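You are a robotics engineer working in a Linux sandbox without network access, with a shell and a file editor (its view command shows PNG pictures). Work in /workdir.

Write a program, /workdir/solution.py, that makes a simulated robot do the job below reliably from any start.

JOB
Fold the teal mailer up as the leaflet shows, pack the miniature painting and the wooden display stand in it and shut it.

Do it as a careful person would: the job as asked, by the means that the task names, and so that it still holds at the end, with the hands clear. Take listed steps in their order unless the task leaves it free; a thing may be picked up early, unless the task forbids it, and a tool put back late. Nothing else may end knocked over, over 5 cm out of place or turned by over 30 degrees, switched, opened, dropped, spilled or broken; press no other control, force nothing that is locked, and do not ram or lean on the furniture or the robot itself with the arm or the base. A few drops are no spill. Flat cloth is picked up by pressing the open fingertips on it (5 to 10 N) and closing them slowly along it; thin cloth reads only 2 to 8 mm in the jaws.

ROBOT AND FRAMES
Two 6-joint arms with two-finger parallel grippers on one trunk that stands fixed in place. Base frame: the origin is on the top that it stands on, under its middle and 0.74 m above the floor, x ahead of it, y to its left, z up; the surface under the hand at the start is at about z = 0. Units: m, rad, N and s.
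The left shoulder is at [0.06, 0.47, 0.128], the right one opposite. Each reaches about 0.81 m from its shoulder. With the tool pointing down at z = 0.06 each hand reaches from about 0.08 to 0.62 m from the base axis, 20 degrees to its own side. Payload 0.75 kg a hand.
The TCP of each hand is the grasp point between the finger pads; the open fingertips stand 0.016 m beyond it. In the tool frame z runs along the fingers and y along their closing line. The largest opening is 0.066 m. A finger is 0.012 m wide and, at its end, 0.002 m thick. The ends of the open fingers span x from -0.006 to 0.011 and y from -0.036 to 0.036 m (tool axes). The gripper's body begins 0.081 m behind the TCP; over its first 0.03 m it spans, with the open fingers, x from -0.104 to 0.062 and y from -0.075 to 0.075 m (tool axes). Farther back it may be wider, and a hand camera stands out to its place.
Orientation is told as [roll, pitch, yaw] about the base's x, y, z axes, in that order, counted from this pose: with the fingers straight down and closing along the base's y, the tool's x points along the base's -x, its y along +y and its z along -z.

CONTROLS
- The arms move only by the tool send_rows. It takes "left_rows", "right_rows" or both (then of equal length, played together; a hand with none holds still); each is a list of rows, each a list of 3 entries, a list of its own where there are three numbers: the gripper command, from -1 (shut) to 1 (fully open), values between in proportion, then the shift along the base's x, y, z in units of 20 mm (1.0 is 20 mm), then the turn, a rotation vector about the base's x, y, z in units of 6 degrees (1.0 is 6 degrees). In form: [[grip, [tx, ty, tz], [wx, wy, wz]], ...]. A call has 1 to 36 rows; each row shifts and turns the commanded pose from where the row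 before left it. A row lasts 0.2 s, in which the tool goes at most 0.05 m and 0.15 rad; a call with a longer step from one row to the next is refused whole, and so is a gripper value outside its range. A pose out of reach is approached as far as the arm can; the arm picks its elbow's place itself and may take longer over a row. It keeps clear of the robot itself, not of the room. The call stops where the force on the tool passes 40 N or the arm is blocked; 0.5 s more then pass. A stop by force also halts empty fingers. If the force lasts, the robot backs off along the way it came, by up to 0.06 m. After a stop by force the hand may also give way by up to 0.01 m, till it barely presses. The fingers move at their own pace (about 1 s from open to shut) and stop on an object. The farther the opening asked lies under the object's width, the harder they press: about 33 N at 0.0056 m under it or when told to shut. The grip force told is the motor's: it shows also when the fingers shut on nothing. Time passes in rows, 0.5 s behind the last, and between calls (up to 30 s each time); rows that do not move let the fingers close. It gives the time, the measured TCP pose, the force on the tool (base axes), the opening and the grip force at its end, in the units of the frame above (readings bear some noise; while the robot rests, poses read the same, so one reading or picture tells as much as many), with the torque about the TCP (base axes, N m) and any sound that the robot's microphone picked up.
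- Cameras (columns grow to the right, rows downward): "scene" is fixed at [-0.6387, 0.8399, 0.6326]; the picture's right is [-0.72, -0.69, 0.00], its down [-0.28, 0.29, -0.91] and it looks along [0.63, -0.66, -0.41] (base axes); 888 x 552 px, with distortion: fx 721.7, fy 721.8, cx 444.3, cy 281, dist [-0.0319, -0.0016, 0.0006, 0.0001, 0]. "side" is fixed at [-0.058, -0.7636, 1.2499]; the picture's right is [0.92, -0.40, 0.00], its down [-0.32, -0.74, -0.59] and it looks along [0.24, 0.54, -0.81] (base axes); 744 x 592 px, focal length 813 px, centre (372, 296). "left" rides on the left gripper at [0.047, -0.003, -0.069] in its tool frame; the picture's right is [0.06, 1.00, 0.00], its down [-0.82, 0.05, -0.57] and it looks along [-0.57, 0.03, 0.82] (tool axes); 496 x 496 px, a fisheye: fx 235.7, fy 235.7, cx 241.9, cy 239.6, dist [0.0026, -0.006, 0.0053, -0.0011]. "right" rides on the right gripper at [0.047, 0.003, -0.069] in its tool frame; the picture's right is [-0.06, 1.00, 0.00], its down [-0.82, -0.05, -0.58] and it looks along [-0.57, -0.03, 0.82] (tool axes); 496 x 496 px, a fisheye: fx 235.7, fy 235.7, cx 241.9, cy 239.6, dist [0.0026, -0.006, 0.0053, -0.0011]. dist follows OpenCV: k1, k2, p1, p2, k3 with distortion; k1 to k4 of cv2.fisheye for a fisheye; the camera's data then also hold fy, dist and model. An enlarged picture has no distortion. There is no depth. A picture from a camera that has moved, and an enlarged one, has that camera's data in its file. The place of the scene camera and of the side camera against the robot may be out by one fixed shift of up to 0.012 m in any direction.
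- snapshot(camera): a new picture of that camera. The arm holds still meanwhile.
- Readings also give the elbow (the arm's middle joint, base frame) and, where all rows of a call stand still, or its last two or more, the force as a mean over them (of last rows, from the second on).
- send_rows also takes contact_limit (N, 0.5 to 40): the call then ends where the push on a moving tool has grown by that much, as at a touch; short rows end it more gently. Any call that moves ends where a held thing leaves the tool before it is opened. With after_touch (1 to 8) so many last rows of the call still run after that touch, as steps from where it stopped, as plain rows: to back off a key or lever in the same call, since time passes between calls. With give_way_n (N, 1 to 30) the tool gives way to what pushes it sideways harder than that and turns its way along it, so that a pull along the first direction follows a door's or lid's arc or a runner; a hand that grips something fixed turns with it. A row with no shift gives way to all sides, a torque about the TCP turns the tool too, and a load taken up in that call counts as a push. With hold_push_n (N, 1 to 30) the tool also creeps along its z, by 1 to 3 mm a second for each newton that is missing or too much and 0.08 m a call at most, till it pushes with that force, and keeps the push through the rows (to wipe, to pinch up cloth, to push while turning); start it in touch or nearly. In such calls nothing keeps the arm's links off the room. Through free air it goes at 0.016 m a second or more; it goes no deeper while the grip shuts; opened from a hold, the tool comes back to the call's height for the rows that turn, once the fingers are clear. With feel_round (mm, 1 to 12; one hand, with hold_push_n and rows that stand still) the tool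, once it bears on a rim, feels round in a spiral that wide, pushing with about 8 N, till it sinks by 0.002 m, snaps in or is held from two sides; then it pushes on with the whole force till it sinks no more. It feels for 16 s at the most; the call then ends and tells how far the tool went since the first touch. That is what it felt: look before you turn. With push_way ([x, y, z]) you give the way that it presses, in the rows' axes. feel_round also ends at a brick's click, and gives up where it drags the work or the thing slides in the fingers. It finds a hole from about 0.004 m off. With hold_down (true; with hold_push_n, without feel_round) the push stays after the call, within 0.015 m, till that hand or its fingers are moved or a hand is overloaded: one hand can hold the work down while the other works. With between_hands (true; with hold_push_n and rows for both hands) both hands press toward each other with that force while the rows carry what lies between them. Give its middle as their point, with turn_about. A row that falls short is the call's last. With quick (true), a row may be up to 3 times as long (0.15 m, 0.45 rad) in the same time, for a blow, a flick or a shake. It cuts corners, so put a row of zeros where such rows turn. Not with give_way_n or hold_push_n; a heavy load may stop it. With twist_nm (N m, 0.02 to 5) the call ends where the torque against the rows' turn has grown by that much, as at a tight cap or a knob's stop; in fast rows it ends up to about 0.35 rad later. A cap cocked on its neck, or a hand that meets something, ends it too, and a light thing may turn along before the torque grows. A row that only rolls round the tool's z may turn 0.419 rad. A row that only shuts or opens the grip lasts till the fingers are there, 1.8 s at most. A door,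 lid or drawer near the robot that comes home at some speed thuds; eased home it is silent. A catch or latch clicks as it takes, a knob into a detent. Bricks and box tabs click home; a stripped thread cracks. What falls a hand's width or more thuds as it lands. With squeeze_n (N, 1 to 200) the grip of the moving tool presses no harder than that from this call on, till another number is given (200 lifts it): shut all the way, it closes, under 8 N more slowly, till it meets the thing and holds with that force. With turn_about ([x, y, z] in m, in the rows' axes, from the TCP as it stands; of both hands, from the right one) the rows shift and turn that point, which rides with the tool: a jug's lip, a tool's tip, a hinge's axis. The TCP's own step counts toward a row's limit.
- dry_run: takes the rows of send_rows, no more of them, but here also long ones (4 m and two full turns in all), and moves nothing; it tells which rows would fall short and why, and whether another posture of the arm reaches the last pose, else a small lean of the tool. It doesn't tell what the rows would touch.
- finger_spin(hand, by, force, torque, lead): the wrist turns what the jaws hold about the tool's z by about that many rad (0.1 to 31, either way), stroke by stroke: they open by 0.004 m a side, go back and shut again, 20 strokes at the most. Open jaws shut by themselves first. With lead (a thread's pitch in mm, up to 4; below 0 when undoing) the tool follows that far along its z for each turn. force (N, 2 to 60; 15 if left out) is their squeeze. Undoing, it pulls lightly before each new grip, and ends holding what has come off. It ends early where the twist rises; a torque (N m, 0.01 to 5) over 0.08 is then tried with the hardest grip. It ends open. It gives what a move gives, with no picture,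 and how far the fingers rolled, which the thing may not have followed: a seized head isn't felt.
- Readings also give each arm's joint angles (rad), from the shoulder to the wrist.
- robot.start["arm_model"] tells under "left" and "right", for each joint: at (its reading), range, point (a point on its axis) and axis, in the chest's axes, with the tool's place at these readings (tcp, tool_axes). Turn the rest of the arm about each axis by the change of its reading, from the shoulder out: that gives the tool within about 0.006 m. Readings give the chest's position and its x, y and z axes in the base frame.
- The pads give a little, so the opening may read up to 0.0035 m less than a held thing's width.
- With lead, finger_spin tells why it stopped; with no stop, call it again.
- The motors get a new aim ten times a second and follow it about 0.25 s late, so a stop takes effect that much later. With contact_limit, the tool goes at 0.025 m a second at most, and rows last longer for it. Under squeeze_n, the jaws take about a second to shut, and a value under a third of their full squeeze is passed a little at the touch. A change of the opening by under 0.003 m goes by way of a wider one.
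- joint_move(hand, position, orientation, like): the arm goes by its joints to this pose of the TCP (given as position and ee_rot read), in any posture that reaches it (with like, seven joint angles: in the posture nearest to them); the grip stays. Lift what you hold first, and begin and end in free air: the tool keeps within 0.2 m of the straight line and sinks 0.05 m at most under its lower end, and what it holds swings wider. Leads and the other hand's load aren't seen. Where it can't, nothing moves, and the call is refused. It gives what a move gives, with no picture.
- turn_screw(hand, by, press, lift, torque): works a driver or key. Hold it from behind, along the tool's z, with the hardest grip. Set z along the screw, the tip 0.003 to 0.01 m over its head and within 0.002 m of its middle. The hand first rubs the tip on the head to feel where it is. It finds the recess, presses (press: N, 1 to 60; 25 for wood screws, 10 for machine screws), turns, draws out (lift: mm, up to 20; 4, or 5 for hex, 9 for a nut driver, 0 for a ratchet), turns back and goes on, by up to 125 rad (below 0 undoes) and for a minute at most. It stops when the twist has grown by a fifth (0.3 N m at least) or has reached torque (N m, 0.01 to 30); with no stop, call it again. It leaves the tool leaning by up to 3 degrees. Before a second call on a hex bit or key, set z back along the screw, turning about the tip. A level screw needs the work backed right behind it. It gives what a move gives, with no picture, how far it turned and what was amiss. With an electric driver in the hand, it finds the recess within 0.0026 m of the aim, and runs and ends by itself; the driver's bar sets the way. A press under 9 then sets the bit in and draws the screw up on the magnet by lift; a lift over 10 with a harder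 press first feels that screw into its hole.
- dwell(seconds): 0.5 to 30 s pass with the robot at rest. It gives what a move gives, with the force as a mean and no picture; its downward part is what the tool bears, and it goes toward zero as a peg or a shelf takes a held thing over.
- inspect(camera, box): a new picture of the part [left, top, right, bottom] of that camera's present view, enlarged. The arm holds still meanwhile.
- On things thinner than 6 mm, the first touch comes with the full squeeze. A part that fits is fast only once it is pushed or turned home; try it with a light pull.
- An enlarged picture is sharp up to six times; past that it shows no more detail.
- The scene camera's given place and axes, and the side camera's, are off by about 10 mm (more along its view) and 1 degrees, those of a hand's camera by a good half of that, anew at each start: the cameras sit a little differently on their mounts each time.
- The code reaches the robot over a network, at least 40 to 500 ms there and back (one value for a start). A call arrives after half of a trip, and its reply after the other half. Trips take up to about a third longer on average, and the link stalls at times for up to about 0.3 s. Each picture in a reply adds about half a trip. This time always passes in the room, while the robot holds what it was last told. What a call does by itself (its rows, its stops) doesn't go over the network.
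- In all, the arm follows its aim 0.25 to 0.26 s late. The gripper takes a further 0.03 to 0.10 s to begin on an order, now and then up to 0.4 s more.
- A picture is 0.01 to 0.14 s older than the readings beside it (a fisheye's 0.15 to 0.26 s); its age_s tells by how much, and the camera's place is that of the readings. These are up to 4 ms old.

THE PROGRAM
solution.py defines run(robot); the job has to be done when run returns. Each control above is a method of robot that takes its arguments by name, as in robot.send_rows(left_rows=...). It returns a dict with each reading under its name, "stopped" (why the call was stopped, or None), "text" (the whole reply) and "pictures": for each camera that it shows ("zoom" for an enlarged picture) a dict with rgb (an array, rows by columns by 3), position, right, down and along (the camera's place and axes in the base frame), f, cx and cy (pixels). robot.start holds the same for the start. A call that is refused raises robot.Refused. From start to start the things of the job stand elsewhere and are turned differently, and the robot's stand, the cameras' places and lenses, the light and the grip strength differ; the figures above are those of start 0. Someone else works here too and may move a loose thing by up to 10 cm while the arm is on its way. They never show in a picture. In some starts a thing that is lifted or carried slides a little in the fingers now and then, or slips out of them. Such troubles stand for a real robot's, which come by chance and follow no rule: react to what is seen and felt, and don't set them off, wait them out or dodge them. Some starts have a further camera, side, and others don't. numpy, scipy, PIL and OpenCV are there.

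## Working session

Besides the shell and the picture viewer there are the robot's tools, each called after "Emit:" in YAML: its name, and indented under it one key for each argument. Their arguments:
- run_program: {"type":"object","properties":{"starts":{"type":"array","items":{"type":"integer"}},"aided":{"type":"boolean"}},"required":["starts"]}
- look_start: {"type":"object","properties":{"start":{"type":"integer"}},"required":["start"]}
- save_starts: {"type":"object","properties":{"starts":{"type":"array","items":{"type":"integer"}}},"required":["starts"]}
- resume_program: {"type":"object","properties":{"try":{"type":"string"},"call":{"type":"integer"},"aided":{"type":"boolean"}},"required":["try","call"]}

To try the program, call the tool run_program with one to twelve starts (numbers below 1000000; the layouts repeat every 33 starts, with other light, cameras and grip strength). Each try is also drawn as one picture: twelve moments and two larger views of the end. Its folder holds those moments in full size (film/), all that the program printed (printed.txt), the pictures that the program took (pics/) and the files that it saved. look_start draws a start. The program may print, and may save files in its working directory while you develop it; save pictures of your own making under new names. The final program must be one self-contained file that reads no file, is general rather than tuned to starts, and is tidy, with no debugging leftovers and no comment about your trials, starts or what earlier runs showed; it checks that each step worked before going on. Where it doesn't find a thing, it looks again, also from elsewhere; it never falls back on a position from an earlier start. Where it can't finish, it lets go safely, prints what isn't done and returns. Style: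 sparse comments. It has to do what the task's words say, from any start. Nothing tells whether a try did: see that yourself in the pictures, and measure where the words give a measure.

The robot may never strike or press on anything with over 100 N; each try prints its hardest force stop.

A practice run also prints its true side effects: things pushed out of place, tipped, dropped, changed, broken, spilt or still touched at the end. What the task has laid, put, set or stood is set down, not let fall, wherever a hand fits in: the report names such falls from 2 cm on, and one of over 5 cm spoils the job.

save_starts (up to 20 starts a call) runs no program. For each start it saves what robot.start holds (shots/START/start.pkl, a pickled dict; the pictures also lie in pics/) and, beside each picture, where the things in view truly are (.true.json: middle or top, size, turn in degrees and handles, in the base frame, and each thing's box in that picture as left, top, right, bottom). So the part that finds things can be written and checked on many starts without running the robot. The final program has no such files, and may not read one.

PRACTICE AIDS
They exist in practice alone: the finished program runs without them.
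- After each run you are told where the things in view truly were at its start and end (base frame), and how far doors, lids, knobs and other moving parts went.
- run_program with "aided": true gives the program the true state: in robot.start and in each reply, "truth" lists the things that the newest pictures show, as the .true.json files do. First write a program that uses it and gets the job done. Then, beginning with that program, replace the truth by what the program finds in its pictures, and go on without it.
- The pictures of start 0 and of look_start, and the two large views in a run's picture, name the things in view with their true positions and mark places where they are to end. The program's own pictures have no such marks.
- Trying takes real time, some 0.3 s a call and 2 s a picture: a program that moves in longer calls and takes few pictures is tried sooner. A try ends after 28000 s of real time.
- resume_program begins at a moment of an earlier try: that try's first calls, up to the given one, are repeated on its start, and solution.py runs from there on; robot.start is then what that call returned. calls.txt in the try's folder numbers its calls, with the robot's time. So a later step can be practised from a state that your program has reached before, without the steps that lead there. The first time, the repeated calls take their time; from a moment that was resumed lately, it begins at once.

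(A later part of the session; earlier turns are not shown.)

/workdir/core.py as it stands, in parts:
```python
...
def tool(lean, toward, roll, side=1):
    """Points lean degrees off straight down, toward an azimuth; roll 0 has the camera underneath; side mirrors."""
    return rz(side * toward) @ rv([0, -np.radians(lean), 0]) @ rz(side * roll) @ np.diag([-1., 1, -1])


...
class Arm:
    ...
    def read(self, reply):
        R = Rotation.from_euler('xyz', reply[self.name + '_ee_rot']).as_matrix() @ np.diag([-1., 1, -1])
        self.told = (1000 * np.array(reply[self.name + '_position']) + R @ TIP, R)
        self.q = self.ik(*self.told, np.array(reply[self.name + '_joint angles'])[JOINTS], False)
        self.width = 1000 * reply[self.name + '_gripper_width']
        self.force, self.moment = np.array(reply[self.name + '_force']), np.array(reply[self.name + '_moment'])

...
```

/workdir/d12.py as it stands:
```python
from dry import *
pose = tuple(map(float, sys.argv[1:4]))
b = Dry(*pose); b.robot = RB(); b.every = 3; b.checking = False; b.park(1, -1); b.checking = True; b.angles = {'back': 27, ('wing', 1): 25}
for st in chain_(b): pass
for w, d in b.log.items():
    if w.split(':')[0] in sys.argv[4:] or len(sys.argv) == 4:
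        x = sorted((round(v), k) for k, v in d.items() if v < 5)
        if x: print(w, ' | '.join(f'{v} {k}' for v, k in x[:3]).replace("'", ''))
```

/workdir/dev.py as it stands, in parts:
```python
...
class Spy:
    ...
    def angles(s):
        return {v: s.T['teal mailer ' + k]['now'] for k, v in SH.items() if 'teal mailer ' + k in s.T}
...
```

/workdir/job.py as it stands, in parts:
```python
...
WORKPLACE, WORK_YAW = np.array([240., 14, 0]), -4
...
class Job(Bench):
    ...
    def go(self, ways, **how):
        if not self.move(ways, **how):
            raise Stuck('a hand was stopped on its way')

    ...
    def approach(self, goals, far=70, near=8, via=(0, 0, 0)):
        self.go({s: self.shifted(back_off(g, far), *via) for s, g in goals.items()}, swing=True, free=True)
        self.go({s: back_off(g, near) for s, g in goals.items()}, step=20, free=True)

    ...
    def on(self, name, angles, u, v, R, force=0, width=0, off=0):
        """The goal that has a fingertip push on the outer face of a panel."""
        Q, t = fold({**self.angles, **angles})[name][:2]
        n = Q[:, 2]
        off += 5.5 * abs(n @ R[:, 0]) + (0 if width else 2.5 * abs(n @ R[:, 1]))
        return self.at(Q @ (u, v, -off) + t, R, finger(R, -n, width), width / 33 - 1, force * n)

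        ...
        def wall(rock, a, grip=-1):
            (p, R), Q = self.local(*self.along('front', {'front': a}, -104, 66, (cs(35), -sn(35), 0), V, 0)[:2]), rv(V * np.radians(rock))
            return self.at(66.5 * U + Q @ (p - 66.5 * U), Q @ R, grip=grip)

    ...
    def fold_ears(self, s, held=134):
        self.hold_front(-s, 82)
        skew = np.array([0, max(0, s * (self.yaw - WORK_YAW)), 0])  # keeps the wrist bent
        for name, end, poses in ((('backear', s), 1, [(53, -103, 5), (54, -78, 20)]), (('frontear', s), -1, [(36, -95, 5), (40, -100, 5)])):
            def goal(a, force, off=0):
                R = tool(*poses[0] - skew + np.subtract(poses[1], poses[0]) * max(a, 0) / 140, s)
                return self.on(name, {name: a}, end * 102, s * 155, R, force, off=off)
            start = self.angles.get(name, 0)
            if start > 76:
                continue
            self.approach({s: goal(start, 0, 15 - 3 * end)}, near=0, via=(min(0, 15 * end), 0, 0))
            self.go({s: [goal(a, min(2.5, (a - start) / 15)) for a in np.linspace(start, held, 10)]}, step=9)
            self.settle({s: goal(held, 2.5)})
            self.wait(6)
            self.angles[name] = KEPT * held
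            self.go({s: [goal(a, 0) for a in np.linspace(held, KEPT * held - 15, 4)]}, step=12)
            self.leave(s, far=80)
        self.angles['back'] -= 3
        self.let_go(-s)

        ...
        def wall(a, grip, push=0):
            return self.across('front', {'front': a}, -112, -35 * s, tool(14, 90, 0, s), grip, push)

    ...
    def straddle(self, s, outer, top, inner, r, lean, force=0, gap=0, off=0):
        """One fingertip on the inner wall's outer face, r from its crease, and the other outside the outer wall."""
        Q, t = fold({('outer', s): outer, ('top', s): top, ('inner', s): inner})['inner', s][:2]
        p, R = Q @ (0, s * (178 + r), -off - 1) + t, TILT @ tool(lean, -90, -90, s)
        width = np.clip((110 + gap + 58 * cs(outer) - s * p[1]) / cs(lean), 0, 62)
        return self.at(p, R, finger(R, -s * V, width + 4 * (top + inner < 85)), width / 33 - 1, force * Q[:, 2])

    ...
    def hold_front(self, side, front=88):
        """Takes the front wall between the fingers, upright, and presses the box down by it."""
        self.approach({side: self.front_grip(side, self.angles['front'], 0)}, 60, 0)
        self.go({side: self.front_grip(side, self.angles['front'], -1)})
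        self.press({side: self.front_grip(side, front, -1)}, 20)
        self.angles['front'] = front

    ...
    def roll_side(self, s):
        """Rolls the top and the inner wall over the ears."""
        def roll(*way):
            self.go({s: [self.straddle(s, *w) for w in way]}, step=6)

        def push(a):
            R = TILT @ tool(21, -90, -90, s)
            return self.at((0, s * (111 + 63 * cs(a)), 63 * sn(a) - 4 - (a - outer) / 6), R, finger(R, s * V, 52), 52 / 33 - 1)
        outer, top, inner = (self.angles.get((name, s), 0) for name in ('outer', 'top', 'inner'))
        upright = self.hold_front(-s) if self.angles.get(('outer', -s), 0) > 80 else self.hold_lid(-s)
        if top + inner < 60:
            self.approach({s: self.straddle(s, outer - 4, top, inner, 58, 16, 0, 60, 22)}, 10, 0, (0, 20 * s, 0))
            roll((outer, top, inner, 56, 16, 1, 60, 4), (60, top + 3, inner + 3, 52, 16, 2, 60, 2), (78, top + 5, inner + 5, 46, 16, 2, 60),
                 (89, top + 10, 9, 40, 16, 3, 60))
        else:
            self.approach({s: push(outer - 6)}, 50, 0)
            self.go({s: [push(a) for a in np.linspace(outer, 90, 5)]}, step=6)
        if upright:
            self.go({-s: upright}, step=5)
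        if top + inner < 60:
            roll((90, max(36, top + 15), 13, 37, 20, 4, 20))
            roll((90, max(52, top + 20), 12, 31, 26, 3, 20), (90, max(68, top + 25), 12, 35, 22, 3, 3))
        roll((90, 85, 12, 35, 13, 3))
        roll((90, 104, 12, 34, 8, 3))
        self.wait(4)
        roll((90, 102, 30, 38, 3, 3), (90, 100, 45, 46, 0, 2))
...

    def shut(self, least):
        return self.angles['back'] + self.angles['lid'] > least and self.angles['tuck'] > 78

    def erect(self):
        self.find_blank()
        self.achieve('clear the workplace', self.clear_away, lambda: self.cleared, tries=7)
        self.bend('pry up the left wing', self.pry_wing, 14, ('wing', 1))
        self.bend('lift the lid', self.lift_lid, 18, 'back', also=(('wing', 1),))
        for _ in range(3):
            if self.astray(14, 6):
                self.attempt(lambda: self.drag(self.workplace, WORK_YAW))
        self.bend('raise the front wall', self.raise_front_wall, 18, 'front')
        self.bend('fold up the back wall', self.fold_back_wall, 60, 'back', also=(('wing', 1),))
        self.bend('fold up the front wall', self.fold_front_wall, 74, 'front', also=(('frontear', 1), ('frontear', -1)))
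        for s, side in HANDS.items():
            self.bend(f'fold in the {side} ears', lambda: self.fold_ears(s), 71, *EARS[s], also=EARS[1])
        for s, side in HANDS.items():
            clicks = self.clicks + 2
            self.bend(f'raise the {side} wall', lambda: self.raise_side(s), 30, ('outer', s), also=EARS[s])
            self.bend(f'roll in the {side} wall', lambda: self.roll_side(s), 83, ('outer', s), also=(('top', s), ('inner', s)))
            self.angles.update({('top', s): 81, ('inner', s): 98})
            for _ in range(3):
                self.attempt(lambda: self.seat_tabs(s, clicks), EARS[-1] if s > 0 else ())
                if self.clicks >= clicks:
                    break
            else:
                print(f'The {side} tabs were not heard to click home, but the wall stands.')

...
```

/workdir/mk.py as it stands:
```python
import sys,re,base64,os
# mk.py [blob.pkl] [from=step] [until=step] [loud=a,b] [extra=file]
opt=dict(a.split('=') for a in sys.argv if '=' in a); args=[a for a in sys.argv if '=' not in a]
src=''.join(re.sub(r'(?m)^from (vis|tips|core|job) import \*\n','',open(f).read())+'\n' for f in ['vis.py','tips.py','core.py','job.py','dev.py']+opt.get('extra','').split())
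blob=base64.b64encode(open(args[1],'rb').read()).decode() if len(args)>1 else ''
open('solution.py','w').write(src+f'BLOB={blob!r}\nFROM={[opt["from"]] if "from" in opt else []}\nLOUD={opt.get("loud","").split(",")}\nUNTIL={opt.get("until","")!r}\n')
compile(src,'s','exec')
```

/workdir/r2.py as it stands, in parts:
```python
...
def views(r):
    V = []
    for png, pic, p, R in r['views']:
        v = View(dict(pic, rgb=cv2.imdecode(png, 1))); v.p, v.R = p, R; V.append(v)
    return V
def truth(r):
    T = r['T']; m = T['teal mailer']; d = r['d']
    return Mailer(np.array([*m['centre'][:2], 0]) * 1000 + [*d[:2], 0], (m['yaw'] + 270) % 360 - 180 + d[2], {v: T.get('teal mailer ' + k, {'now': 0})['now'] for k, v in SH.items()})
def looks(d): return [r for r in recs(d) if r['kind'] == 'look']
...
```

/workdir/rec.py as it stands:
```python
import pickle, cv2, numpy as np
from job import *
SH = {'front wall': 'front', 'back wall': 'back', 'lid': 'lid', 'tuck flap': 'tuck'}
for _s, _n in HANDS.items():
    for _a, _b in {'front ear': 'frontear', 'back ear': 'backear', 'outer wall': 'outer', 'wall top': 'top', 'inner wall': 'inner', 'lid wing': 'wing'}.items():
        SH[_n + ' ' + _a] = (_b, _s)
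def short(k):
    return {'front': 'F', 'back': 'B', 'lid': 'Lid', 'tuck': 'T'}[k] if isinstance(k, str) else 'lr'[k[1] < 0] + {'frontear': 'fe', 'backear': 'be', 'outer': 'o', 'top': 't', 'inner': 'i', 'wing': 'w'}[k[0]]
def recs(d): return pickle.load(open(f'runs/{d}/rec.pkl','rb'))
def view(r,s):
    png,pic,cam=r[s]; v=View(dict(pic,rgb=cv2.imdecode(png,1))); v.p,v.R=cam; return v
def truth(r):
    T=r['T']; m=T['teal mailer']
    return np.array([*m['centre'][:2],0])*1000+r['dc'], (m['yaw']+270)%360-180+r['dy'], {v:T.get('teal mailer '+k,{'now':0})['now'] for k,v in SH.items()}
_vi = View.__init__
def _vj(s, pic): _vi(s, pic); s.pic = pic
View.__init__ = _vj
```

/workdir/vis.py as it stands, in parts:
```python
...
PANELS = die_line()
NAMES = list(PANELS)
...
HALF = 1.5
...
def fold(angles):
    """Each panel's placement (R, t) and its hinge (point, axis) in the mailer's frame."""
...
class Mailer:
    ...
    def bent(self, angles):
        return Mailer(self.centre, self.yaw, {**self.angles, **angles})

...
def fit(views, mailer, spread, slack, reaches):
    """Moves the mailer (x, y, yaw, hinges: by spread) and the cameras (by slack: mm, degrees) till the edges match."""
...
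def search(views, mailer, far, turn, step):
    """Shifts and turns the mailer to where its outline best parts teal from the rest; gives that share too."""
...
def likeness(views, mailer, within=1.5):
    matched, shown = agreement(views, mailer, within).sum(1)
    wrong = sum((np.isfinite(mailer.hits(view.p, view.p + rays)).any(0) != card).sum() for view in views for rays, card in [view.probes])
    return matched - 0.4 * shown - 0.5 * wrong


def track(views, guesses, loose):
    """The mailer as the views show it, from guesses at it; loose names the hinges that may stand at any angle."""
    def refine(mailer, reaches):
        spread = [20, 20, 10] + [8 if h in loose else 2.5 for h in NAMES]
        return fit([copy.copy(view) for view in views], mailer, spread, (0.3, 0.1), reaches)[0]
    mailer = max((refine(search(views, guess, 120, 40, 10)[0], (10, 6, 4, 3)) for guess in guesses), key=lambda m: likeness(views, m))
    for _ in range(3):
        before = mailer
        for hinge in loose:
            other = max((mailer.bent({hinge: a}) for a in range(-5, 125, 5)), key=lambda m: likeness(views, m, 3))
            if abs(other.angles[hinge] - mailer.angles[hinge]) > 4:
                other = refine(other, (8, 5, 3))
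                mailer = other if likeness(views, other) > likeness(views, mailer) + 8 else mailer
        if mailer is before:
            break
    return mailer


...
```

```bash
cd /workdir && for st in 237 246; do echo == $st; grep -n "ears" runs/086_start$st/log.txt | cut -c1-220; done; ls runs/086_start237; python3 - <<'E'
import json,glob
for st in (237,246):
    import pickle
    from rec import *
    r=[x for x in recs(f'086_start{st}') if x['kind']=='look'][0]
    for n,t in r['T'].items():
        if 'leaf' in n or 'instr' in n: print(st,n,t)
E
```

```text
== 237
14:> fold in the left ears @209 F=78 B=60 Lid=0 lfe=76 lbe=77 M=244,42,2,2,t0   
15:> fold in the right ears @237 F=79 B=70 Lid=-1 lo=1 rfe=78 rbe=29 ro=1 rw=-1 M=245,47,2,5,t0   
29:> fold in the right ears @255    
== 246
17:> fold in the left ears @196 F=79 B=64 lfe=76 lbe=79 M=241,43,2,2,t0   
18:> fold in the right ears @224 F=81 B=73 Lid=-1 lo=1 rfe=77 rbe=28 ro=1 rw=-1 M=238,44,2,3,t0   
42:> fold in the right ears @253    
calls.txt
film
film.png
log.txt
pics
printed.txt
rec.pkl
s115.pkl
s128.pkl
s144.pkl
s161.pkl
s180.pkl
s209.pkl
s237.pkl
s25.pkl
s255.pkl
s270.pkl
s297.pkl
s308.pkl
s323.pkl
s348.pkl
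s359.pkl
s390.pkl
s421.pkl
s434.pkl
s452.pkl
s468.pkl
s484.pkl
s494.pkl
s514.pkl
s53.pkl
s64.pkl
s83.pkl
s99.pkl
solution.py
237 leaflet {'centre': [0.515, -0.306, 0.133], 'yaw': -92.0, 'now': None, 'size': [0.42, 0.193, 0.265], 'tilt': 0}
246 leaflet {'centre': [0.517, -0.315, 0.133], 'yaw': -90.0, 'now': None, 'size': [0.42, 0.193, 0.265], 'tilt': 0}
```

```bash
cd /workdir && sed -n 14,30p runs/086_start237/log.txt | cut -c1-200; sed -n 208,222p runs/086_start237/calls.txt | cut -c1-200; grep -n "leaf" sim.py | head
```

```text
> fold in the left ears @209 F=78 B=60 Lid=0 lfe=76 lbe=77 M=244,42,2,2,t0   
> fold in the right ears @237 F=79 B=70 Lid=-1 lo=1 rfe=78 rbe=29 ro=1 rw=-1 M=245,47,2,5,t0   
238 L[-81 98 95] e[2 0 2] F[0 -1 2] w33.1 B=69 
239 L[-75 63 45] e[0 1 -1] F[0 3 1] w33.1  
240 L[-76 61 46] e[-1 -1 0] F[0 3 0] w2.2 M=244,46,2,5,t0 
241 L[-75 61 46] e[-2 -1 0] F[-1 1 12] w2.2 F=81 B=68 M=242,45,2,4,t0 
242 L[-76 61 46] e[-3 -1 0] F[-2 3 19] w2.2  
243 R[79 -212 75] e[0 1 -5] F[-3 -2 0] w0.0  
244 R[70 -158 41] e[-2 0 3] F[-2 -1 2] w0.0  
245 R[47 -76 49] e[4 -3 0] F[-1 -4 2] w0.0 B=65 rbe=137 
246 R[44 -73 49] e[1 1 0] F[-2 -3 1] w0.0  
247 dwell F=80 rbe=138
248 R[44 -135 49] e[2 -1 -1] F[-3 -2 1] w0.0 B=62 rbe=81 
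249 R[44 -199 98] e[0 -1 1] F[3 1 -2] w0.0  
250 L[-85 104 109] e[-3 -2 3] F[1 -4 -1] w36.1  
> fold in the right ears @255    
> raise the left wall @270 F=87 lfe=84 lo=45 lt=1 li=1 M=239,47,2,4,t0   
208 421.0 s snapshot
209 428.2 s snapshot
210 430.4 s send_rows
211 432.0 s send_rows
212 432.8 s send_rows
213 434.4 s send_rows
214 435.5 s send_rows
215 438.2 s send_rows
216 439.6 s send_rows
217 444.4 s send_rows
218 445.2 s send_rows
219 446.0 s send_rows
220 446.8 s send_rows
221 453.4 s dwell
222 455.4 s send_rows
61:            for nm, O in (('pole', POLE), ('leaf', LEAF), ('wall', WALL)):
```

```bash
cd /workdir && python3 - <<'E'
s=open('job.py').read()
old=s[s.index("        skew = np.array([0, max(0"):s.index("                return self.on(name, {name: a}, end * 102")]
new='''        skew = s * (self.yaw - WORK_YAW)  # keeps the wrist bent and the hand clear of the leaflet
        for name, end, first, last in ((('backear', s), 1, (53, -103 - min(0, skew), 5), (54, -78 - max(0, skew), 20)),
                                       (('frontear', s), -1, (36, -95 - skew, 5), (40, -100 - skew, 5))):
            def goal(a, force, off=0):
                R = tool(*(first + np.subtract(last, first) * max(a, 0) / 140), s)
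'''
s=s.replace(old,new)
old=s[s.index("    def shut(self, least):"):s.index("    def erect(self):")]
new='''    def shut(self, least):
        """Whether back wall and lid are bent by that much in all, with the tuck inside the front wall."""
        Q, t = fold(self.angles)['tuck'][:2]
        return self.angles['back'] + self.angles['lid'] > least and (Q @ (315.5, 0, HALF) + t)[0] > -74

'''
s=s.replace(old,new)
open('job.py','w').write(s)
E
for p in "240 14 -4" "235 30 -12" "245 30 5"; do echo "== $p"; python3 d12.py $p fold_ears; done
python3 - <<'E'
from vis import *
for a in [(89,92,76),(88,92,86),(85,97,82),(89,80,70),(89,80,80),(89,85,60),(89,70,60),(89,75,95),(89,72,100),(91,90,65),(86,80,65), (89,88,70)]:
    Q,t=fold(dict(back=a[0],lid=a[1],tuck=a[2]))['tuck'][:2]; print(a,(Q@(315.5,0,HALF)+t).round(1))
E
```

```text
== 240 14 -4
fold_ears:210 -1 L tip-1 front | -1 R tip+1 front
fold_ears:211 -1 L rail (wing, 1) | 3 R rail (wing, -1)
fold_ears:215 -1 L rail (wing, 1) | 3 R rail (wing, -1)
== 235 30 -12
fold_ears:210 -1 L tip-1 front | -1 R tip+1 front | 4 R joint
fold_ears:211 -5 R rail (wing, -1) | -1 L rail (wing, 1)
fold_ears:215 -5 R rail (wing, -1) | -1 L rail (wing, 1)
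== 245 30 5
fold_ears:200 4 L joint
fold_ears:210 -1 L tip-1 front | -1 R tip-1 front | 2 R rail leaf
fold_ears:211 -7 L rail (wing, 1) | 4 L joint | 4 R rail (wing, -1)
fold_ears:215 -7 L rail (wing, 1) | 4 L joint | 4 R rail (wing, -1)
fold_ears:216 4 L joint
fold_ears:218 4 L joint
(89, 92, 76) [-74.7   0.    7.3]
(88, 92, 86) [-64.8   0.    8.2]
(85, 97, 82) [-63.4   0.    3.6]
(89, 80, 70) [-88.7   0.   40.9]
(89, 80, 80) [-79.8   0.   36.6]
(89, 85, 60) [-94.4   0.   32.4]
(89, 70, 60) [-97.2   0.   75.4]
(89, 75, 95) [-67.7   0.   44.8]
(89, 72, 100) [-63.8   0.   51. ]
(91, 90, 65) [-87.1   0.   10.7]
(86, 80, 65) [-90.3   0.   51.9]
(89, 88, 70) [-83.9   0.   19.4]
```

```bash
cd /workdir && sed -i 's/(54, -78 - max(0, skew), 20)/(54, -78, 20)/' job.py && python3 - <<'E'
from r2 import *
import glob,os
for d in sorted(glob.glob('runs/08[2346]_*')):
    d=os.path.basename(d)
    try: L=looks(d)
    except Exception as e: continue
    for r in L:
        a=r['found'][2]
        if a.get('lid',0)>30:
            t=truth(r).angles
            f=lambda a:(fold(a)['tuck'][0]@(315.5,0,HALF)+fold(a)['tuck'][1])[0]
            print(d[:3],d[9:],r['call'],[round(a[k]) for k in('back','lid','tuck')],round(f(a)),'|',[round(t[k]) for k in('back','lid','tuck')],round(f(t)), round(t['front']), round(a['front']))
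E
```

```text
083 165 449 [91, 85, 89] -69 | [91, 91, 89] -64 87 87
083 165 461 [91, 85, 89] -69 | [91, 91, 89] -64 87 87
083 173 473 [89, 95, 91] -57 | [89, 93, 87] -64 87 87
083 188 462 [91, 90, 91] -62 | [91, 91, 89] -64 86 86
083 189 473 [90, 96, 93] -54 | [90, 92, 88] -64 87 87
083 191 459 [91, 94, 90] -59 | [91, 91, 89] -64 88 88
083 192 512 [91, 85, 89] -69 | [91, 91, 89] -64 88 88
083 192 524 [91, 85, 89] -69 | [91, 91, 89] -64 88 88
083 196 569 [89, 96, 93] -54 | [89, 92, 87] -64 87 87
083 197 572 [91, 92, 90] -61 | [91, 91, 89] -64 86 86
084 190 491 [92, 92, 90] -61 | [91, 91, 89] -64 87 87
084 193 444 [91, 94, 90] -58 | [91, 91, 89] -64 87 87
084 194 538 [92, 92, 90] -61 | [91, 91, 89] -64 88 87
084 195 475 [90, 93, 90] -60 | [90, 92, 87] -64 88 88
084 223 459 [87, 94, 87] -62 | [87, 95, 84] -64 87 88
084 226 456 [91, 92, 90] -62 | [91, 91, 89] -64 88 87
084 227 566 [91, 94, 90] -59 | [91, 91, 89] -64 87 86
084 228 474 [91, 92, 90] -61 | [91, 91, 89] -64 86 88
086 1032 443 [88, 95, 93] -55 | [88, 93, 86] -64 87 87
086 232 487 [87, 100, 76] -66 | [87, 94, 85] -64 87 88
086 232 507 [85, 99, 77] -66 | [85, 97, 82] -63 89 89
086 232 527 [85, 99, 77] -66 | [86, 96, 82] -63 90 90
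086 232 547 [85, 101, 79] -62 | [85, 97, 82] -63 90 90
086 233 449 [92, 90, 90] -63 | [91, 91, 89] -64 87 87
086 235 469 [90, 93, 90] -60 | [91, 91, 89] -64 87 88
086 237 514 [89, 96, 93] -54 | [89, 93, 86] -63 88 88
086 238 456 [92, 93, 90] -60 | [91, 91, 89] -64 87 86
086 242 491 [91, 93, 90] -60 | [91, 91, 89] -64 87 87
086 243 477 [89, 92, 90] -61 | [88, 93, 86] -64 88 88
086 244 474 [91, 94, 92] -58 | [91, 91, 89] -64 87 87
086 245 467 [90, 94, 91] -58 | [91, 91, 89] -64 87 88
086 246 502 [87, 89, 90] -63 | [88, 94, 85] -63 87 90
086 246 514 [87, 89, 94] -59 | [88, 94, 85] -63 87 90
```

```bash
cd /workdir && OMP_NUM_THREADS=1 timeout 560 python3 d26.py 100
```

```text
shut_lid:416:-1 gives 2 [256.  52.   3.   9.] [256.  51.   2.   9.] [257.  53.   3.   9.]
```

```bash
cd /workdir && sed -i 's/\[0\] > -74$/[0] > -77/' job.py && cat rec.py; ls r*.py; cat r3.py 2>/dev/null | head -50; python3 - <<'E'
from r2 import *
L=looks('086_start241')
print(L[0].keys())
for r in L:
    if 'roll' in r['name']:
        t=truth(r).angles; a=r['found'][2]
        print(r['name'],r['call'],[[round(x.get((k,s),0)) for k in('outer','top','inner')] for s in (1,-1) for x in (a,t)])
E
```

```text
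import pickle, cv2, numpy as np
from job import *
SH = {'front wall': 'front', 'back wall': 'back', 'lid': 'lid', 'tuck flap': 'tuck'}
for _s, _n in HANDS.items():
    for _a, _b in {'front ear': 'frontear', 'back ear': 'backear', 'outer wall': 'outer', 'wall top': 'top', 'inner wall': 'inner', 'lid wing': 'wing'}.items():
        SH[_n + ' ' + _a] = (_b, _s)
def short(k):
    return {'front': 'F', 'back': 'B', 'lid': 'Lid', 'tuck': 'T'}[k] if isinstance(k, str) else 'lr'[k[1] < 0] + {'frontear': 'fe', 'backear': 'be', 'outer': 'o', 'top': 't', 'inner': 'i', 'wing': 'w'}[k[0]]
def recs(d): return pickle.load(open(f'runs/{d}/rec.pkl','rb'))
def view(r,s):
    png,pic,cam=r[s]; v=View(dict(pic,rgb=cv2.imdecode(png,1))); v.p,v.R=cam; return v
def truth(r):
    T=r['T']; m=T['teal mailer']
    return np.array([*m['centre'][:2],0])*1000+r['dc'], (m['yaw']+270)%360-180+r['dy'], {v:T.get('teal mailer '+k,{'now':0})['now'] for k,v in SH.items()}
_vi = View.__init__
def _vj(s, pic): _vi(s, pic); s.pic = pic
View.__init__ = _vj
r2.py
rec.py
rect.py
rect2.py
dict_keys(['name', 'loose', 'guess', 'before', 'found', 'kind', 'call', 'views', 'T', 'd'])
roll in the left wall 298 [[90, 82, 105], [90, 80, 99], [-1, 1, 1], [0, 0, 0]]
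roll in the right wall 347 [[89, 81, 98], [90, 92, 88], [70, 2, 3], [51, 44, 1]]
roll in the right wall 370 [[89, 81, 98], [90, 92, 88], [65, 9, 11], [82, 52, 1]]
roll in the right wall 393 [[90, 81, 98], [90, 92, 88], [53, 39, 19], [84, 55, 1]]
roll in the right wall 403 [[89, 81, 98], [90, 92, 88], [50, 40, 20], [51, 55, 1]]
roll in the right wall 426 [[89, 81, 98], [90, 92, 88], [50, 40, 21], [83, 57, 1]]
roll in the right wall 447 [[89, 81, 98], [90, 92, 88], [50, 45, 23], [82, 62, 2]]
roll in the right wall 468 [[90, 81, 98], [90, 91, 88], [58, 58, 35], [58, 68, 23]]
```

```bash
cd /workdir && cat > r4.py <<'E'
from r2 import *
import glob, os, time
from multiprocessing import Pool
def track2(views, guesses, loose):
    def refine(mailer, reaches):
        spread = [20, 20, 10] + [8 if h in loose else 2.5 for h in NAMES]
        return fit([copy.copy(view) for view in views], mailer, spread, (0.3, 0.1), reaches)[0]
    mailer = max((refine(search(views, guess, 120, 40, 10)[0], (10, 6, 4, 3)) for guess in guesses), key=lambda m: likeness(views, m))
    for _ in range(3):
        before = mailer
        for hinge in loose:
            tries = [{hinge: a} for a in range(-5, 125, 5)]
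            if hinge[0] == 'top' and PANELS[hinge][0] in loose:
                tries += [{PANELS[hinge][0]: b, hinge: a, ('inner', hinge[1]): max(0, a - 50)} for a in range(0, 100, 10) for b in range(35, 100, 7)]
            other = max(map(mailer.bent, tries), key=lambda m: likeness(views, m, 3))
            if abs(other.angles[hinge] - mailer.angles[hinge]) > 4:
                other = refine(other, (8, 5, 3))
                mailer = other if likeness(views, other) > likeness(views, mailer) + 8 else mailer
        if mailer is before:
            break
    return mailer
def one(d):
    out=[]
    try: L=looks(d)
    except Exception: return out
    for r in L:
        if 'roll' not in r['name']: continue
        s=1 if 'left' in r['name'] else -1
        V=views(r); t0=time.time(); m=track2(V,[Mailer(*r['guess']),Mailer(*r['before'])],r['loose']); dt=time.time()-t0
        t=truth(r).angles; g=lambda x:[round(x.get((k,s),0)) for k in('outer','top','inner')]
        mt=fit(views(r), truth(r), [5, 5, 2] + [0] * len(NAMES), (.01, .01), (6, 4, 3))[0]
        out.append((d,r['call'],g(t),g(r['found'][2]),g(m.angles),round(likeness(V,Mailer(*r['found']))),round(likeness(V,m)),round(likeness(V,mt)),round(dt,1)))
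    return out
if __name__=='__main__':
    D=[os.path.basename(d) for d in sorted(glob.glob('runs/08[0-6]_*')) if os.path.exists(d+'/rec.pkl')]
    with Pool(4) as P: R=sum(P.map(one,D,1),[])
    print(len(R))
    for x in R:
        if x[2][0]<85 or x[3][0]<84 or x[4][0]<84: print(*x)
    print(np.mean([x[-1] for x in R]))
E
OMP_NUM_THREADS=1 timeout 570 python3 r4.py
```

```text
(no output)
```

```bash
cd /workdir && nproc; sed -i "s/runs\/08\[0-6\]_\*/runs\/08[36]_*/" r4.py && sed -i "s/    with Pool(4) as P: R=sum(P.map(one,D,1),\[\])/    cv2.setNumThreads(0); D=[d for d in D if d.endswith(tuple(sys.argv[1:]))]; R=sum(map(one,D),[])/" r4.py && time OMP_NUM_THREADS=1 timeout 500 python3 r4.py 241
```

```text
2
8
086_start241 347 [51, 44, 1] [70, 2, 3] [50, 48, -1] 232 276 262 15.1
086_start241 370 [82, 52, 1] [65, 9, 11] [50, 53, 4] 247 295 161 12.9
086_start241 393 [84, 55, 1] [53, 39, 19] [49, 55, 5] 271 297 192 14.1
086_start241 403 [51, 55, 1] [50, 40, 20] [50, 40, 20] 267 267 259 1.8
086_start241 426 [83, 57, 1] [50, 40, 21] [50, 40, 21] 278 278 148 7.4
086_start241 447 [82, 62, 2] [50, 45, 23] [50, 45, 23] 278 278 178 8.6
086_start241 468 [58, 68, 23] [58, 58, 35] [58, 58, 35] 250 250 217 19.3
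12.162500000000001
real	1m42.689s
user	1m41.872s
sys	0m0.257s
```

```bash
cd /workdir && python3 - <<'E'
s=open('vis.py').read()
old="""            other = max((mailer.bent({hinge: a}) for a in range(-5, 125, 5)), key=lambda m: likeness(views, m, 3))
"""
new="""            bends, parent = [{hinge: a} for a in range(-5, 125, 5)], PANELS[hinge][0]
            if hinge[0] == 'top' and mailer.angles[parent] < 83:
                bends += [{parent: b, hinge: a, ('inner', hinge[1]): max(0, a - 50)} for a in range(0, 100, 10) for b in range(38, 80, 7)]
            other = max(map(mailer.bent, bends), key=lambda m: likeness(views, m, 3))
"""
assert old in s
open('vis.py','w').write(s.replace(old,new))
s=open('job.py').read()
s=s.replace("""        upright = self.hold_front(-s) if self""","""        curled = top + inner > 78
        upright = self.hold_front(-s) if self""")
old=s[s.index("        if top + inner < 60:\n            self.approach({s: self.straddle"):s.index("        if upright:")]
new="""        if curled:
            self.approach({s: push(outer - 6)}, 50, 0)
            self.go({s: [push(a) for a in np.linspace(outer, 90, 5)]}, step=6)
        else:
            self.approach({s: self.straddle(s, outer - 4, top, inner, 58, 16, 0, 60, 22)}, 10, 0, (0, 20 * s, 0))
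            roll((outer, top, inner, 56, 16, 1, 60, 4), (60, top + 3, inner + 3, 52, 16, 2, 60, 2), (78, top + 5, inner + 5, 46, 16, 2, 60),
                 (89, top + 10, 9, 40, 16, 3, 60))
"""
s=s.replace(old,new).replace("        if top + inner < 60:\n            roll((90, max(36","        if not curled:\n            roll((90, max(36")
open('job.py','w').write(s)
E
cat dev.py | head -120
```

```text
import sys, pickle
_vi = View.__init__
def _vj(s, pic): _vi(s, pic); s.pic = pic
View.__init__ = _vj
np.set_printoptions(precision=1, suppress=True, linewidth=200)
SH = {'front wall': 'front', 'back wall': 'back', 'lid': 'lid', 'tuck flap': 'tuck'}
for _s, _n in HANDS.items():
    for _a, _b in {'front ear': 'frontear', 'back ear': 'backear', 'outer wall': 'outer', 'wall top': 'top', 'inner wall': 'inner', 'lid wing': 'wing'}.items():
        SH[_n + ' ' + _a] = (_b, _s)
def short(k):
    return {'front': 'F', 'back': 'B', 'lid': 'Lid', 'tuck': 'T'}[k] if isinstance(k, str) else 'lr'[k[1] < 0] + {'frontear': 'fe', 'backear': 'be', 'outer': 'o', 'top': 't', 'inner': 'i', 'wing': 'w'}[k[0]]
class Spy:
    def __init__(s, robot):
        s.robot, s.start, s.Refused, s.T, s.last, s.b, s.quiet = robot, robot.start, robot.Refused, {}, {}, None, False
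        s.note(robot.start); s.mom = 0
    def note(s, r):
        s.T.update({t['name']: t for t in r.get('truth', [])}); s.time = r.get('time')
    def angles(s):
        return {v: s.T['teal mailer ' + k]['now'] for k, v in SH.items() if 'teal mailer ' + k in s.T}
    def state(s, full=False):
        m = s.T.get('teal mailer'); A = s.angles()
        now = {short(k): round(a) for k, a in A.items()}
        if m: now['M'] = f"{m['centre'][0]*1000:.0f},{m['centre'][1]*1000:.0f},{m['centre'][2]*1000:.0f},{(m['yaw']+270)%360-180:.0f},t{m['tilt']}"
        out = ' '.join(f'{k}={v}' for k, v in now.items() if v != (0 if full else s.last.get(k, 0))); s.last = now
        return out
    def __getattr__(s, name):
        def call(**k):
            r = getattr(s.robot, name)(**k); s.note(r)
            if name == 'send_rows' and (not s.quiet or r['stopped'] or max(np.linalg.norm(r[h + '_force']) for h in HANDS.values()) > 31 or 'out of reach' in r['text'] or 'heard' in r['text']):
                b = s.b; out = ''
                for side, h in HANDS.items():
                    if h + '_rows' in k:
                        a = b.arms[side]; a.read(r); M = rz(b.yaw)
                        out += f" {h[0].upper()}{b.local(*a.pose)[0].round().astype(int)} e{((a.pose[0]-a.goal[0])@M).round().astype(int)} F{(a.force@M).round().astype(int)} w{a.width:.1f}{(a.moment@M*100).round().astype(int) if getattr(s, 'mom', 0) else ''}".replace('  ', ' ').replace('[ ', '[').replace('  ', ' ')
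                snd = [l for l in r['text'].split('\n') if 'heard' in l.lower() or 'short' in l.lower()]
                print(f"{s.robot._n - 1}{out} {s.state()}", (r['stopped'] or '')[:75 if hasattr(s.b, 'told') or 'held' not in (r['stopped'] or '') else (setattr(s.b, 'told', 1) or 250)], *[l[:150] for l in snd])
            elif 'click' in r['text']: print(s.robot._n - 1, name, s.state(), r['text'].count('click'), 'clicks')
            elif not s.quiet:
                st = s.state()
                if st: print(s.robot._n - 1, name, st)
            return r
        return call
TN = {'painting': 'miniature painting', 'display stand': 'wooden display stand'}
REC = []
def true_pose(b):
    m = b.robot.T['teal mailer']; return np.array([1000 * m['centre'][0], 1000 * m['centre'][1], (m['yaw'] + 270) % 360 - 180])
def true_item(b, item):
    t = b.robot.T[TN[item.name]]; return np.array([1000 * t['centre'][0], 1000 * t['centre'][1], t['yaw']])
def callno(b): return b.n0 + b.robot.robot._n - 1
def save(b):
    d = {k: v for k, v in b.__dict__.items() if k not in ('robot', 'arms', 'places', 'views', 'packed', 'carrying', 'what', 'shots')}; d['n0'] = callno(b)
    d['packed_'] = {i.name: v for i, v in b.packed.items()}
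    pickle.dump((d, {s: a.__dict__ for s, a in b.arms.items()}, b.robot.T), open(f's{callno(b)}.pkl', 'wb'))
def load(robot):
    import base64
    d, arms, T = pickle.loads(base64.b64decode(BLOB)); b = Logged.__new__(Logged); b.__dict__.update(d, robot=robot, arms={s: Arm.__new__(Arm) for s in HANDS}, carrying=None, places={}, views=[])
    b.packed = {i: d['packed_'][i.name] for i in ITEMS if i.name in d['packed_']}; robot.T = {**T, **robot.T}
    for s, a in arms.items(): b.arms[s].__dict__.update(a)
    return b
def record(b, kind, views, **k):
    REC.append(dict(k, kind=kind, call=callno(b), views=[(cv2.imencode('.png', v.pic['rgb'])[1], {a: c for a, c in v.pic.items() if a != 'rgb'}, v.p, v.R) for v in views],
        T={n: {a: t.get(a) for a in ('centre', 'yaw', 'now', 'size', 'tilt')} for n, t in b.robot.T.items()}, d=b.d))
    pickle.dump(REC, open('rec.pkl', 'wb'))
class Logged(Job):
    n0, d, what, count = 0, np.zeros(3), '', 0
    def find_blank(b):
        if FROM: return b.look(b.mailer, ())
        Job.find_blank(b); b.d = np.r_[b.centre[:2], b.yaw] - true_pose(b)
        print('cal', callno(b), true_pose(b), b.d, 'sights', *[np.r_[np.linalg.norm(p), np.degrees(np.linalg.norm(lg(R)))] for p, R in b.sights.values()]); save(b)
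    def achieve(b, what, *a, **k):
        if FROM and FROM[0].replace('_', ' ') not in what: return
        FROM.clear(); b.what, b.count = what, 0
        Job.achieve(b, what, *a, **k); b.what = 'seat'; b.count = 0
        if UNTIL and UNTIL.replace('_', ' ') in what: raise KeyboardInterrupt
    def attempt(b, act, loose=()):
        if FROM and FROM[0] != 'drag': return
        FROM.clear(); b.count += 1; name = act.__name__ if act.__name__ in ('slide_box', 'press_lid') else 'drag' if act.__name__ == '<lambda>' and 'drag' in act.__code__.co_names else b.what
        b.robot.quiet = not (any(l and l.replace('_', ' ') in name for l in LOUD) or b.count == 2 and 'again' in LOUD and 'clear' not in name and name != 'drag')
        Job.attempt(b, act, loose); b.robot.quiet = True
        e = np.r_[b.centre[:2], b.yaw] - true_pose(b) - b.d; A = b.robot.angles()
        off = {short(h): round(b.angles.get(h, 0) - a) for h, a in A.items() if abs(b.angles.get(h, 0) - a) > 4}
        print(f'> {name} @{callno(b)} {b.robot.state()}', f'ERR{e}' if np.abs(e / [2.5, 2.5, 1.2]).max() > 1 else '', str(off).replace("'", '') if off else '', f'm{b.m:.2f}' if b.m < .75 else '')
        save(b); sys.stdout.flush()
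    def look(b, before, loose):
        b.robot.quiet = True; guess = b.mailer
        try: Job.look(b, before, loose)
        finally:
            b.m = match(b.views, b.mailer); b.robot.snapshot(camera='scene')
            record(b, 'look', b.views, name=b.what, loose=loose, **{n: (m.centre, m.yaw, m.angles) for n, m in dict(guess=guess, before=before, found=b.mailer).items()})
    def snap(b, *sides):
        b.shots = Job.snap(b, *sides); return b.shots
    def survey(b, *items):
        try: Job.survey(b, *items)
        finally: record(b, 'survey', b.shots)
        for i in items:
            t = true_item(b, i); e = b.places[i] - t; e[2] = (e[2] + 90) % 180 - 90
            if np.abs(e).max() > 8 or b.count == 1: print('  survey', i.name, t.round(), e.round())
    def spot(b, item, s, near):
        try: place = Job.spot(b, item, s, near)
        finally: record(b, 'spot', b.shots, item=item.name, near=near)
        t = true_item(b, item); e = place - t; e[2] = (e[2] + 90) % 180 - 90
        if np.abs(e).max() > 6: print('  spot', item.name, t.round(), e.round())
        return place
    def set_aside(b, item, *a):
        Job.set_aside(b, item, *a); print('  aside', item.name, true_item(b, item).round(), b.workplace)
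    def draw_out(b, item, s):
        Job.draw_out(b, item, s); print('  drawn', item.name, true_item(b, item).round())
    def pack(b, item):
        Job.pack(b, item); t, m = true_item(b, item), true_pose(b); print('  packed', item.name, ((t - m)[:2] @ rz(m[2])[:2, :2]).round(), round((t[2] - m[2] + 90) % 180 - 90), b.packed.get(item))
def run(robot):
    so = sys.stdout; sys.stdout = open('log.txt', 'w'); spy = Spy(robot); spy.quiet = True
    b = spy.b = load(spy) if BLOB else Logged(spy)
    try:
        b.erect(); b.fill(); b.close(); b.wait(20); print('DONE', spy.time, spy.state(True))
    except KeyboardInterrupt: print('UNTIL', spy.state(True))
    except Exception:
        import traceback; print(*traceback.format_exc().split('\n')[-6:], spy.state(True), sep='\n')
    finally: sys.stdout.close(); sys.stdout = so
```

```bash
cd /workdir && python3 mk.py loud=again
```

```text
(no output)
```

Emit:
run_program:
  starts: [241,232,247,248,249,250,251,252,253,237]
  aided: true

```text
start 241: the program ran to its end; ended at 863 s after 378 calls; force stops 6, the hardest at 59 N; side effects: none; picture: runs/087_start241/film.png
truly, at the start (base frame, m): teal mailer middle [0.158, 0.003, 0.002], turned -93.0 degrees; miniature painting middle [0.434, 0.265, 0.008], turned -21.0 degrees; teal mailer inside top [0.162, 0.002, 0.003], turned -93.0 degrees; wooden display stand middle [0.146, -0.337, 0.008], turned -123.0 degrees; teal mailer left lid wing middle [0.361, 0.112, 0.002], turned to 0.0 degrees (shut 90.0, open 0.0); teal mailer left back ear middle [0.263, 0.132, 0.002], turned to 0.0 degrees (shut 90.0, open 0.0); teal mailer lid middle [0.352, -0.008, 0.002], turned to -0.0 degrees (shut 90.0, open 0.0); leaflet middle [0.485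, -0.361, 0.133], turned -93.0 degrees; blue colour block middle [0.488, 0.17, 0.008], turned -177.0 degrees; orange colour block middle [0.288, -0.29, 0.008], turned -7.0 degrees; teal mailer back wall middle [0.256, -0.003, 0.002], turned to -0.0 degrees (shut 90.0, open 0.0); teal mailer right lid wing middle [0.347, -0.129, 0.002], turned to 0.0 degrees (shut 90.0, open 0.0); teal mailer tuck flap middle [0.445, -0.014, 0.002], turned to -0.0 degrees (shut 90.0, open 0.0); teal mailer left outer wall middle [0.166, 0.142, 0.002], turned to 0.0 degrees (shut 90.0, open 0.0); teal mailer right back ear middle [0.247, -0.137, 0.002], turned to 0.0 degrees (shut 90.0, open 0.0); teal mailer left wall top middle [0.168, 0.177, 0.002], turned to 0.0 degrees (shut 90.0, open 0.0)
truly, at the end (base frame, m): teal mailer middle [0.209, 0.006, 0.002], turned -103.0 degrees; miniature painting middle [0.434, 0.265, 0.008], turned -21.0 degrees; teal mailer inside top [0.213, 0.006, 0.003], turned -103.0 degrees; wooden display stand middle [0.146, -0.337, 0.008], turned -123.0 degrees; teal mailer right lid wing middle [0.276, -0.133, 0.125], turned to 0.9 degrees (shut 90.0, open 0.0); teal mailer left inner wall middle [0.233, 0.109, 0.08], turned to 71.6 degrees (shut 90.0, open 0.0); teal mailer left wall top middle [0.239, 0.136, 0.063], turned to 16.0 degrees (shut 90.0, open 0.0); teal mailer left lid wing middle [0.303, 0.085, 0.127], turned to 88.0 degrees (shut 90.0, open 0.0); teal mailer tuck flap middle [0.31, -0.017, 0.216], turned to 0.1 degrees (shut 90.0, open 0.0); teal mailer left front ear middle [0.185, 0.116, 0.04], turned to 97.7 degrees (shut 90.0, open 0.0); teal mailer left outer wall middle [0.236, 0.124, 0.031], turned to 67.1 degrees (shut 90.0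, open 0.0); teal mailer right back ear middle [0.235, -0.114, 0.041], turned to 77.2 degrees (shut 90.0, open 0.0); teal mailer right inner wall middle [0.162, -0.197, 0.002], turned to -0.0 degrees (shut 90.0, open 0.0); teal mailer right front ear middle [0.137, -0.091, 0.04], turned to 78.0 degrees (shut 90.0, open 0.0); teal mailer right wall top middle [0.17, -0.164, 0.002], turned to -0.0 degrees (shut 90.0, open 0.0); teal mailer left back ear middle [0.284, 0.101, 0.041], turned to 82.7 degrees (shut 90.0, open 0.0)
truly, parts that move: teal mailer left lid wing turns from 90 (shut) to 0 (open) degrees: 0 at the start, 0 to 172 on the way, 88 at the end; teal mailer left back ear turns from 90 (shut) to 0 (open) degrees: 0 at the start, 0 to 144.2 on the way, 82.7 at the end; teal mailer lid turns from 90 (shut) to 0 (open) degrees: -0 at the start, -0.6 to 44.2 on the way, 20.8 at the end; teal mailer back wall turns from 90 (shut) to 0 (open) degrees: -0 at the start, -0.1 to 126.2 on the way, 65.8 at the end; teal mailer right lid wing turns from 90 (shut) to 0 (open) degrees: 0 at the start, -0.2 to 13.5 on the way, 0.9 at the end; teal mailer tuck flap turns from 90 (shut) to 0 (open) degrees: -0 at the start, -0 to 0.3 on the way, 0.1 at the end; teal mailer left outer wall turns from 90 (shut) to 0 (open) degrees: 0 at the start, 0 to 103.4 on the way, 67.1 at the end; teal mailer right back ear turns from 90 (shut) to 0 (open) degrees: 0 at the start, 0 to 139.9 on the way, 77.2 at the end

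start 232: the program ran to its end; ended at 1070 s after 504 calls; force stops 0; side effects: none; picture: runs/087_start232/film.png
truly, at the start (base frame, m): teal mailer middle [0.196, 0.064, 0.002], turned -57.0 degrees; miniature painting middle [0.272, 0.398, 0.008], turned 22.0 degrees; teal mailer inside top [0.2, 0.067, 0.003], turned -57.0 degrees; wooden display stand middle [0.106, -0.195, 0.008], turned 46.0 degrees; teal mailer left lid wing middle [0.294, 0.273, 0.002], turned to 0.0 degrees (shut 90.0, open 0.0); leaflet middle [0.543, -0.283, 0.133], turned -91.0 degrees; teal mailer tuck flap middle [0.437, 0.222, 0.002], turned to -0.0 degrees (shut 90.0, open 0.0); teal mailer left back ear middle [0.204, 0.23, 0.002], turned to 0.0 degrees (shut 90.0, open 0.0); teal mailer lid middle [0.359, 0.171, 0.002], turned to -0.0 degrees (shut 90.0, open 0.0); orange colour block middle [0.338, -0.24, 0.008], turned -7.0 degrees; teal mailer back wall middle [0.279, 0.118, 0.002], turned to -0.0 degrees (shut 90.0, open 0.0); blue colour block middle [0.538, 0.22, 0.008], turned -177.0 degrees; teal mailer left wall top middle [0.101, 0.211, 0.002], turned to 0.0 degrees (shut 90.0, open 0.0); teal mailer left outer wall middle [0.12, 0.182, 0.002], turned to 0.0 degrees (shut 90.0, open 0.0); teal mailer left inner wall middle [0.082, 0.239, 0.002], turned to 0.0 degrees (shut 90.0, open 0.0); teal mailer right lid wing middle [0.427, 0.071, 0.002], turned to 0.0 degrees (shut 90.0, open 0.0)
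truly, at the end (base frame, m): teal mailer middle [0.25, 0.043, 0.002], turned -87.0 degrees; miniature painting middle [0.25, 0.079, 0.011], turned -175.0 degrees; teal mailer inside top [0.254, 0.043, 0.003], turned -87.0 degrees; wooden display stand middle [0.255, 0.009, 0.011], turned 3.0 degrees; teal mailer left wall top middle [0.244, 0.148, 0.064], turned to 94.9 degrees (shut 90.0, open 0.0); teal mailer left front ear middle [0.206, 0.146, 0.033], turned to 89.6 degrees (shut 90.0, open 0.0); teal mailer left lid wing middle [0.244, 0.141, 0.039], turned to 88.0 degrees (shut 90.0, open 0.0); teal mailer left outer wall middle [0.244, 0.151, 0.033], turned to 89.6 degrees (shut 90.0, open 0.0); teal mailer left inner wall middle [0.244, 0.145, 0.033], turned to 85.4 degrees (shut 90.0, open 0.0); teal mailer left back ear middle [0.28, 0.15, 0.031], turned to 89.6 degrees (shut 90.0, open 0.0); teal mailer right wall top middle [0.256, -0.062, 0.064], turned to 92.2 degrees (shut 90.0, open 0.0); teal mailer lid middle [0.251, 0.043, 0.062], turned to 91.0 degrees (shut 90.0, open 0.0); teal mailer right front ear middle [0.218, -0.064, 0.033], turned to 89.6 degrees (shut 90.0, open 0.0); orange colour block middle [0.338, -0.24, 0.008], turned -7.0 degrees; teal mailer right outer wall middle [0.257, -0.065, 0.033], turned to 89.6 degrees (shut 90.0, open 0.0); teal mailer right lid wing middle [0.256, -0.054, 0.039], turned to 89.0 degrees (shut 90.0, open 0.0)
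truly, parts that move: teal mailer left lid wing turns from 90 (shut) to 0 (open) degrees: 0 at the start, 0 to 155.5 on the way, 88 at the end; teal mailer tuck flap turns from 90 (shut) to 0 (open) degrees: -0 at the start, -0 to 115 on the way, 88.5 at the end; teal mailer left back ear turns from 90 (shut) to 0 (open) degrees: 0 at the start, 0 to 140.3 on the way, 89.6 at the end; teal mailer lid turns from 90 (shut) to 0 (open) degrees: -0 at the start, -1 to 91 on the way, 91 at the end; teal mailer back wall turns from 90 (shut) to 0 (open) degrees: -0 at the start, -0.1 to 90.7 on the way, 90.5 at the end; teal mailer left wall top turns from 90 (shut) to 0 (open) degrees: 0 at the start, 0 to 98.8 on the way, 94.9 at the end; teal mailer left outer wall turns from 90 (shut) to 0 (open) degrees: 0 at the start, 0 to 90.4 on the way, 89.6 at the end; teal mailer left inner wall turns from 90 (shut) to 0 (open) degrees: 0 at the start, 0 to 110.1 on the way, 85.4 at the end

start 247: the program ran to its end; ended at 1372 s after 568 calls; force stops 0; side effects: none; picture: runs/087_start247/film.png
truly, at the start (base frame, m): teal mailer middle [0.205, -0.046, 0.002], turned -61.0 degrees; miniature painting middle [0.366, 0.301, 0.008], turned -95.0 degrees; teal mailer inside top [0.208, -0.044, 0.003], turned -61.0 degrees; wooden display stand middle [0.193, -0.289, 0.008], turned 165.0 degrees; teal mailer lid middle [0.375, 0.048, 0.002], turned to -0.0 degrees (shut 90.0, open 0.0); teal mailer right outer wall middle [0.273, -0.169, 0.002], turned to 0.0 degrees (shut 90.0, open 0.0); teal mailer left lid wing middle [0.318, 0.154, 0.002], turned to 0.0 degrees (shut 90.0, open 0.0); teal mailer back wall middle [0.291, 0.001, 0.002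], turned to -0.0 degrees (shut 90.0, open 0.0); teal mailer right wall top middle [0.29, -0.199, 0.002], turned to 0.0 degrees (shut 90.0, open 0.0); teal mailer right back ear middle [0.355, -0.117, 0.002], turned to 0.0 degrees (shut 90.0, open 0.0); teal mailer tuck flap middle [0.456, 0.093, 0.002], turned to -0.0 degrees (shut 90.0, open 0.0); teal mailer left back ear middle [0.224, 0.119, 0.002], turned to 0.0 degrees (shut 90.0, open 0.0); teal mailer right front ear middle [0.186, -0.211, 0.002], turned to -0.0 degrees (shut 90.0, open 0.0); teal mailer right inner wall middle [0.306, -0.229, 0.002], turned to 0.0 degrees (shut 90.0, open 0.0); teal mailer front wall middle [0.119, -0.094, 0.002], turned to 0.0 degrees (shut 90.0, open 0.0); teal mailer right lid wing middle [0.435, -0.057, 0.002], turned to 0.0 degrees (shut 90.0, open 0.0)
truly, at the end (base frame, m): teal mailer middle [0.233, 0.014, 0.002], turned -94.0 degrees; miniature painting middle [0.236, 0.05, 0.011], turned -3.0 degrees; teal mailer inside top [0.237, 0.013, 0.003], turned -94.0 degrees; wooden display stand middle [0.228, -0.021, 0.011], turned -4.0 degrees; teal mailer left wall top middle [0.239, 0.119, 0.064], turned to 94.0 degrees (shut 90.0, open 0.0); teal mailer right wall top middle [0.226, -0.091, 0.064], turned to 93.2 degrees (shut 90.0, open 0.0); teal mailer left front ear middle [0.202, 0.121, 0.033], turned to 89.6 degrees (shut 90.0, open 0.0); teal mailer left outer wall middle [0.24, 0.122, 0.033], turned to 89.6 degrees (shut 90.0, open 0.0); teal mailer left lid wing middle [0.238, 0.11, 0.039], turned to 91.0 degrees (shut 90.0, open 0.0); teal mailer left inner wall middle [0.239, 0.115, 0.033], turned to 85.3 degrees (shut 90.0, open 0.0); teal mailer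 right front ear middle [0.189, -0.089, 0.033], turned to 89.6 degrees (shut 90.0, open 0.0); teal mailer right outer wall middle [0.226, -0.095, 0.033], turned to 89.6 degrees (shut 90.0, open 0.0); teal mailer right lid wing middle [0.226, -0.084, 0.039], turned to 89.1 degrees (shut 90.0, open 0.0); teal mailer right inner wall middle [0.227, -0.088, 0.033], turned to 86.2 degrees (shut 90.0, open 0.0); teal mailer left back ear middle [0.275, 0.116, 0.031], turned to 89.6 degrees (shut 90.0, open 0.0); teal mailer right back ear middle [0.262, -0.094, 0.031], turned to 89.6 degrees (shut 90.0, open 0.0)
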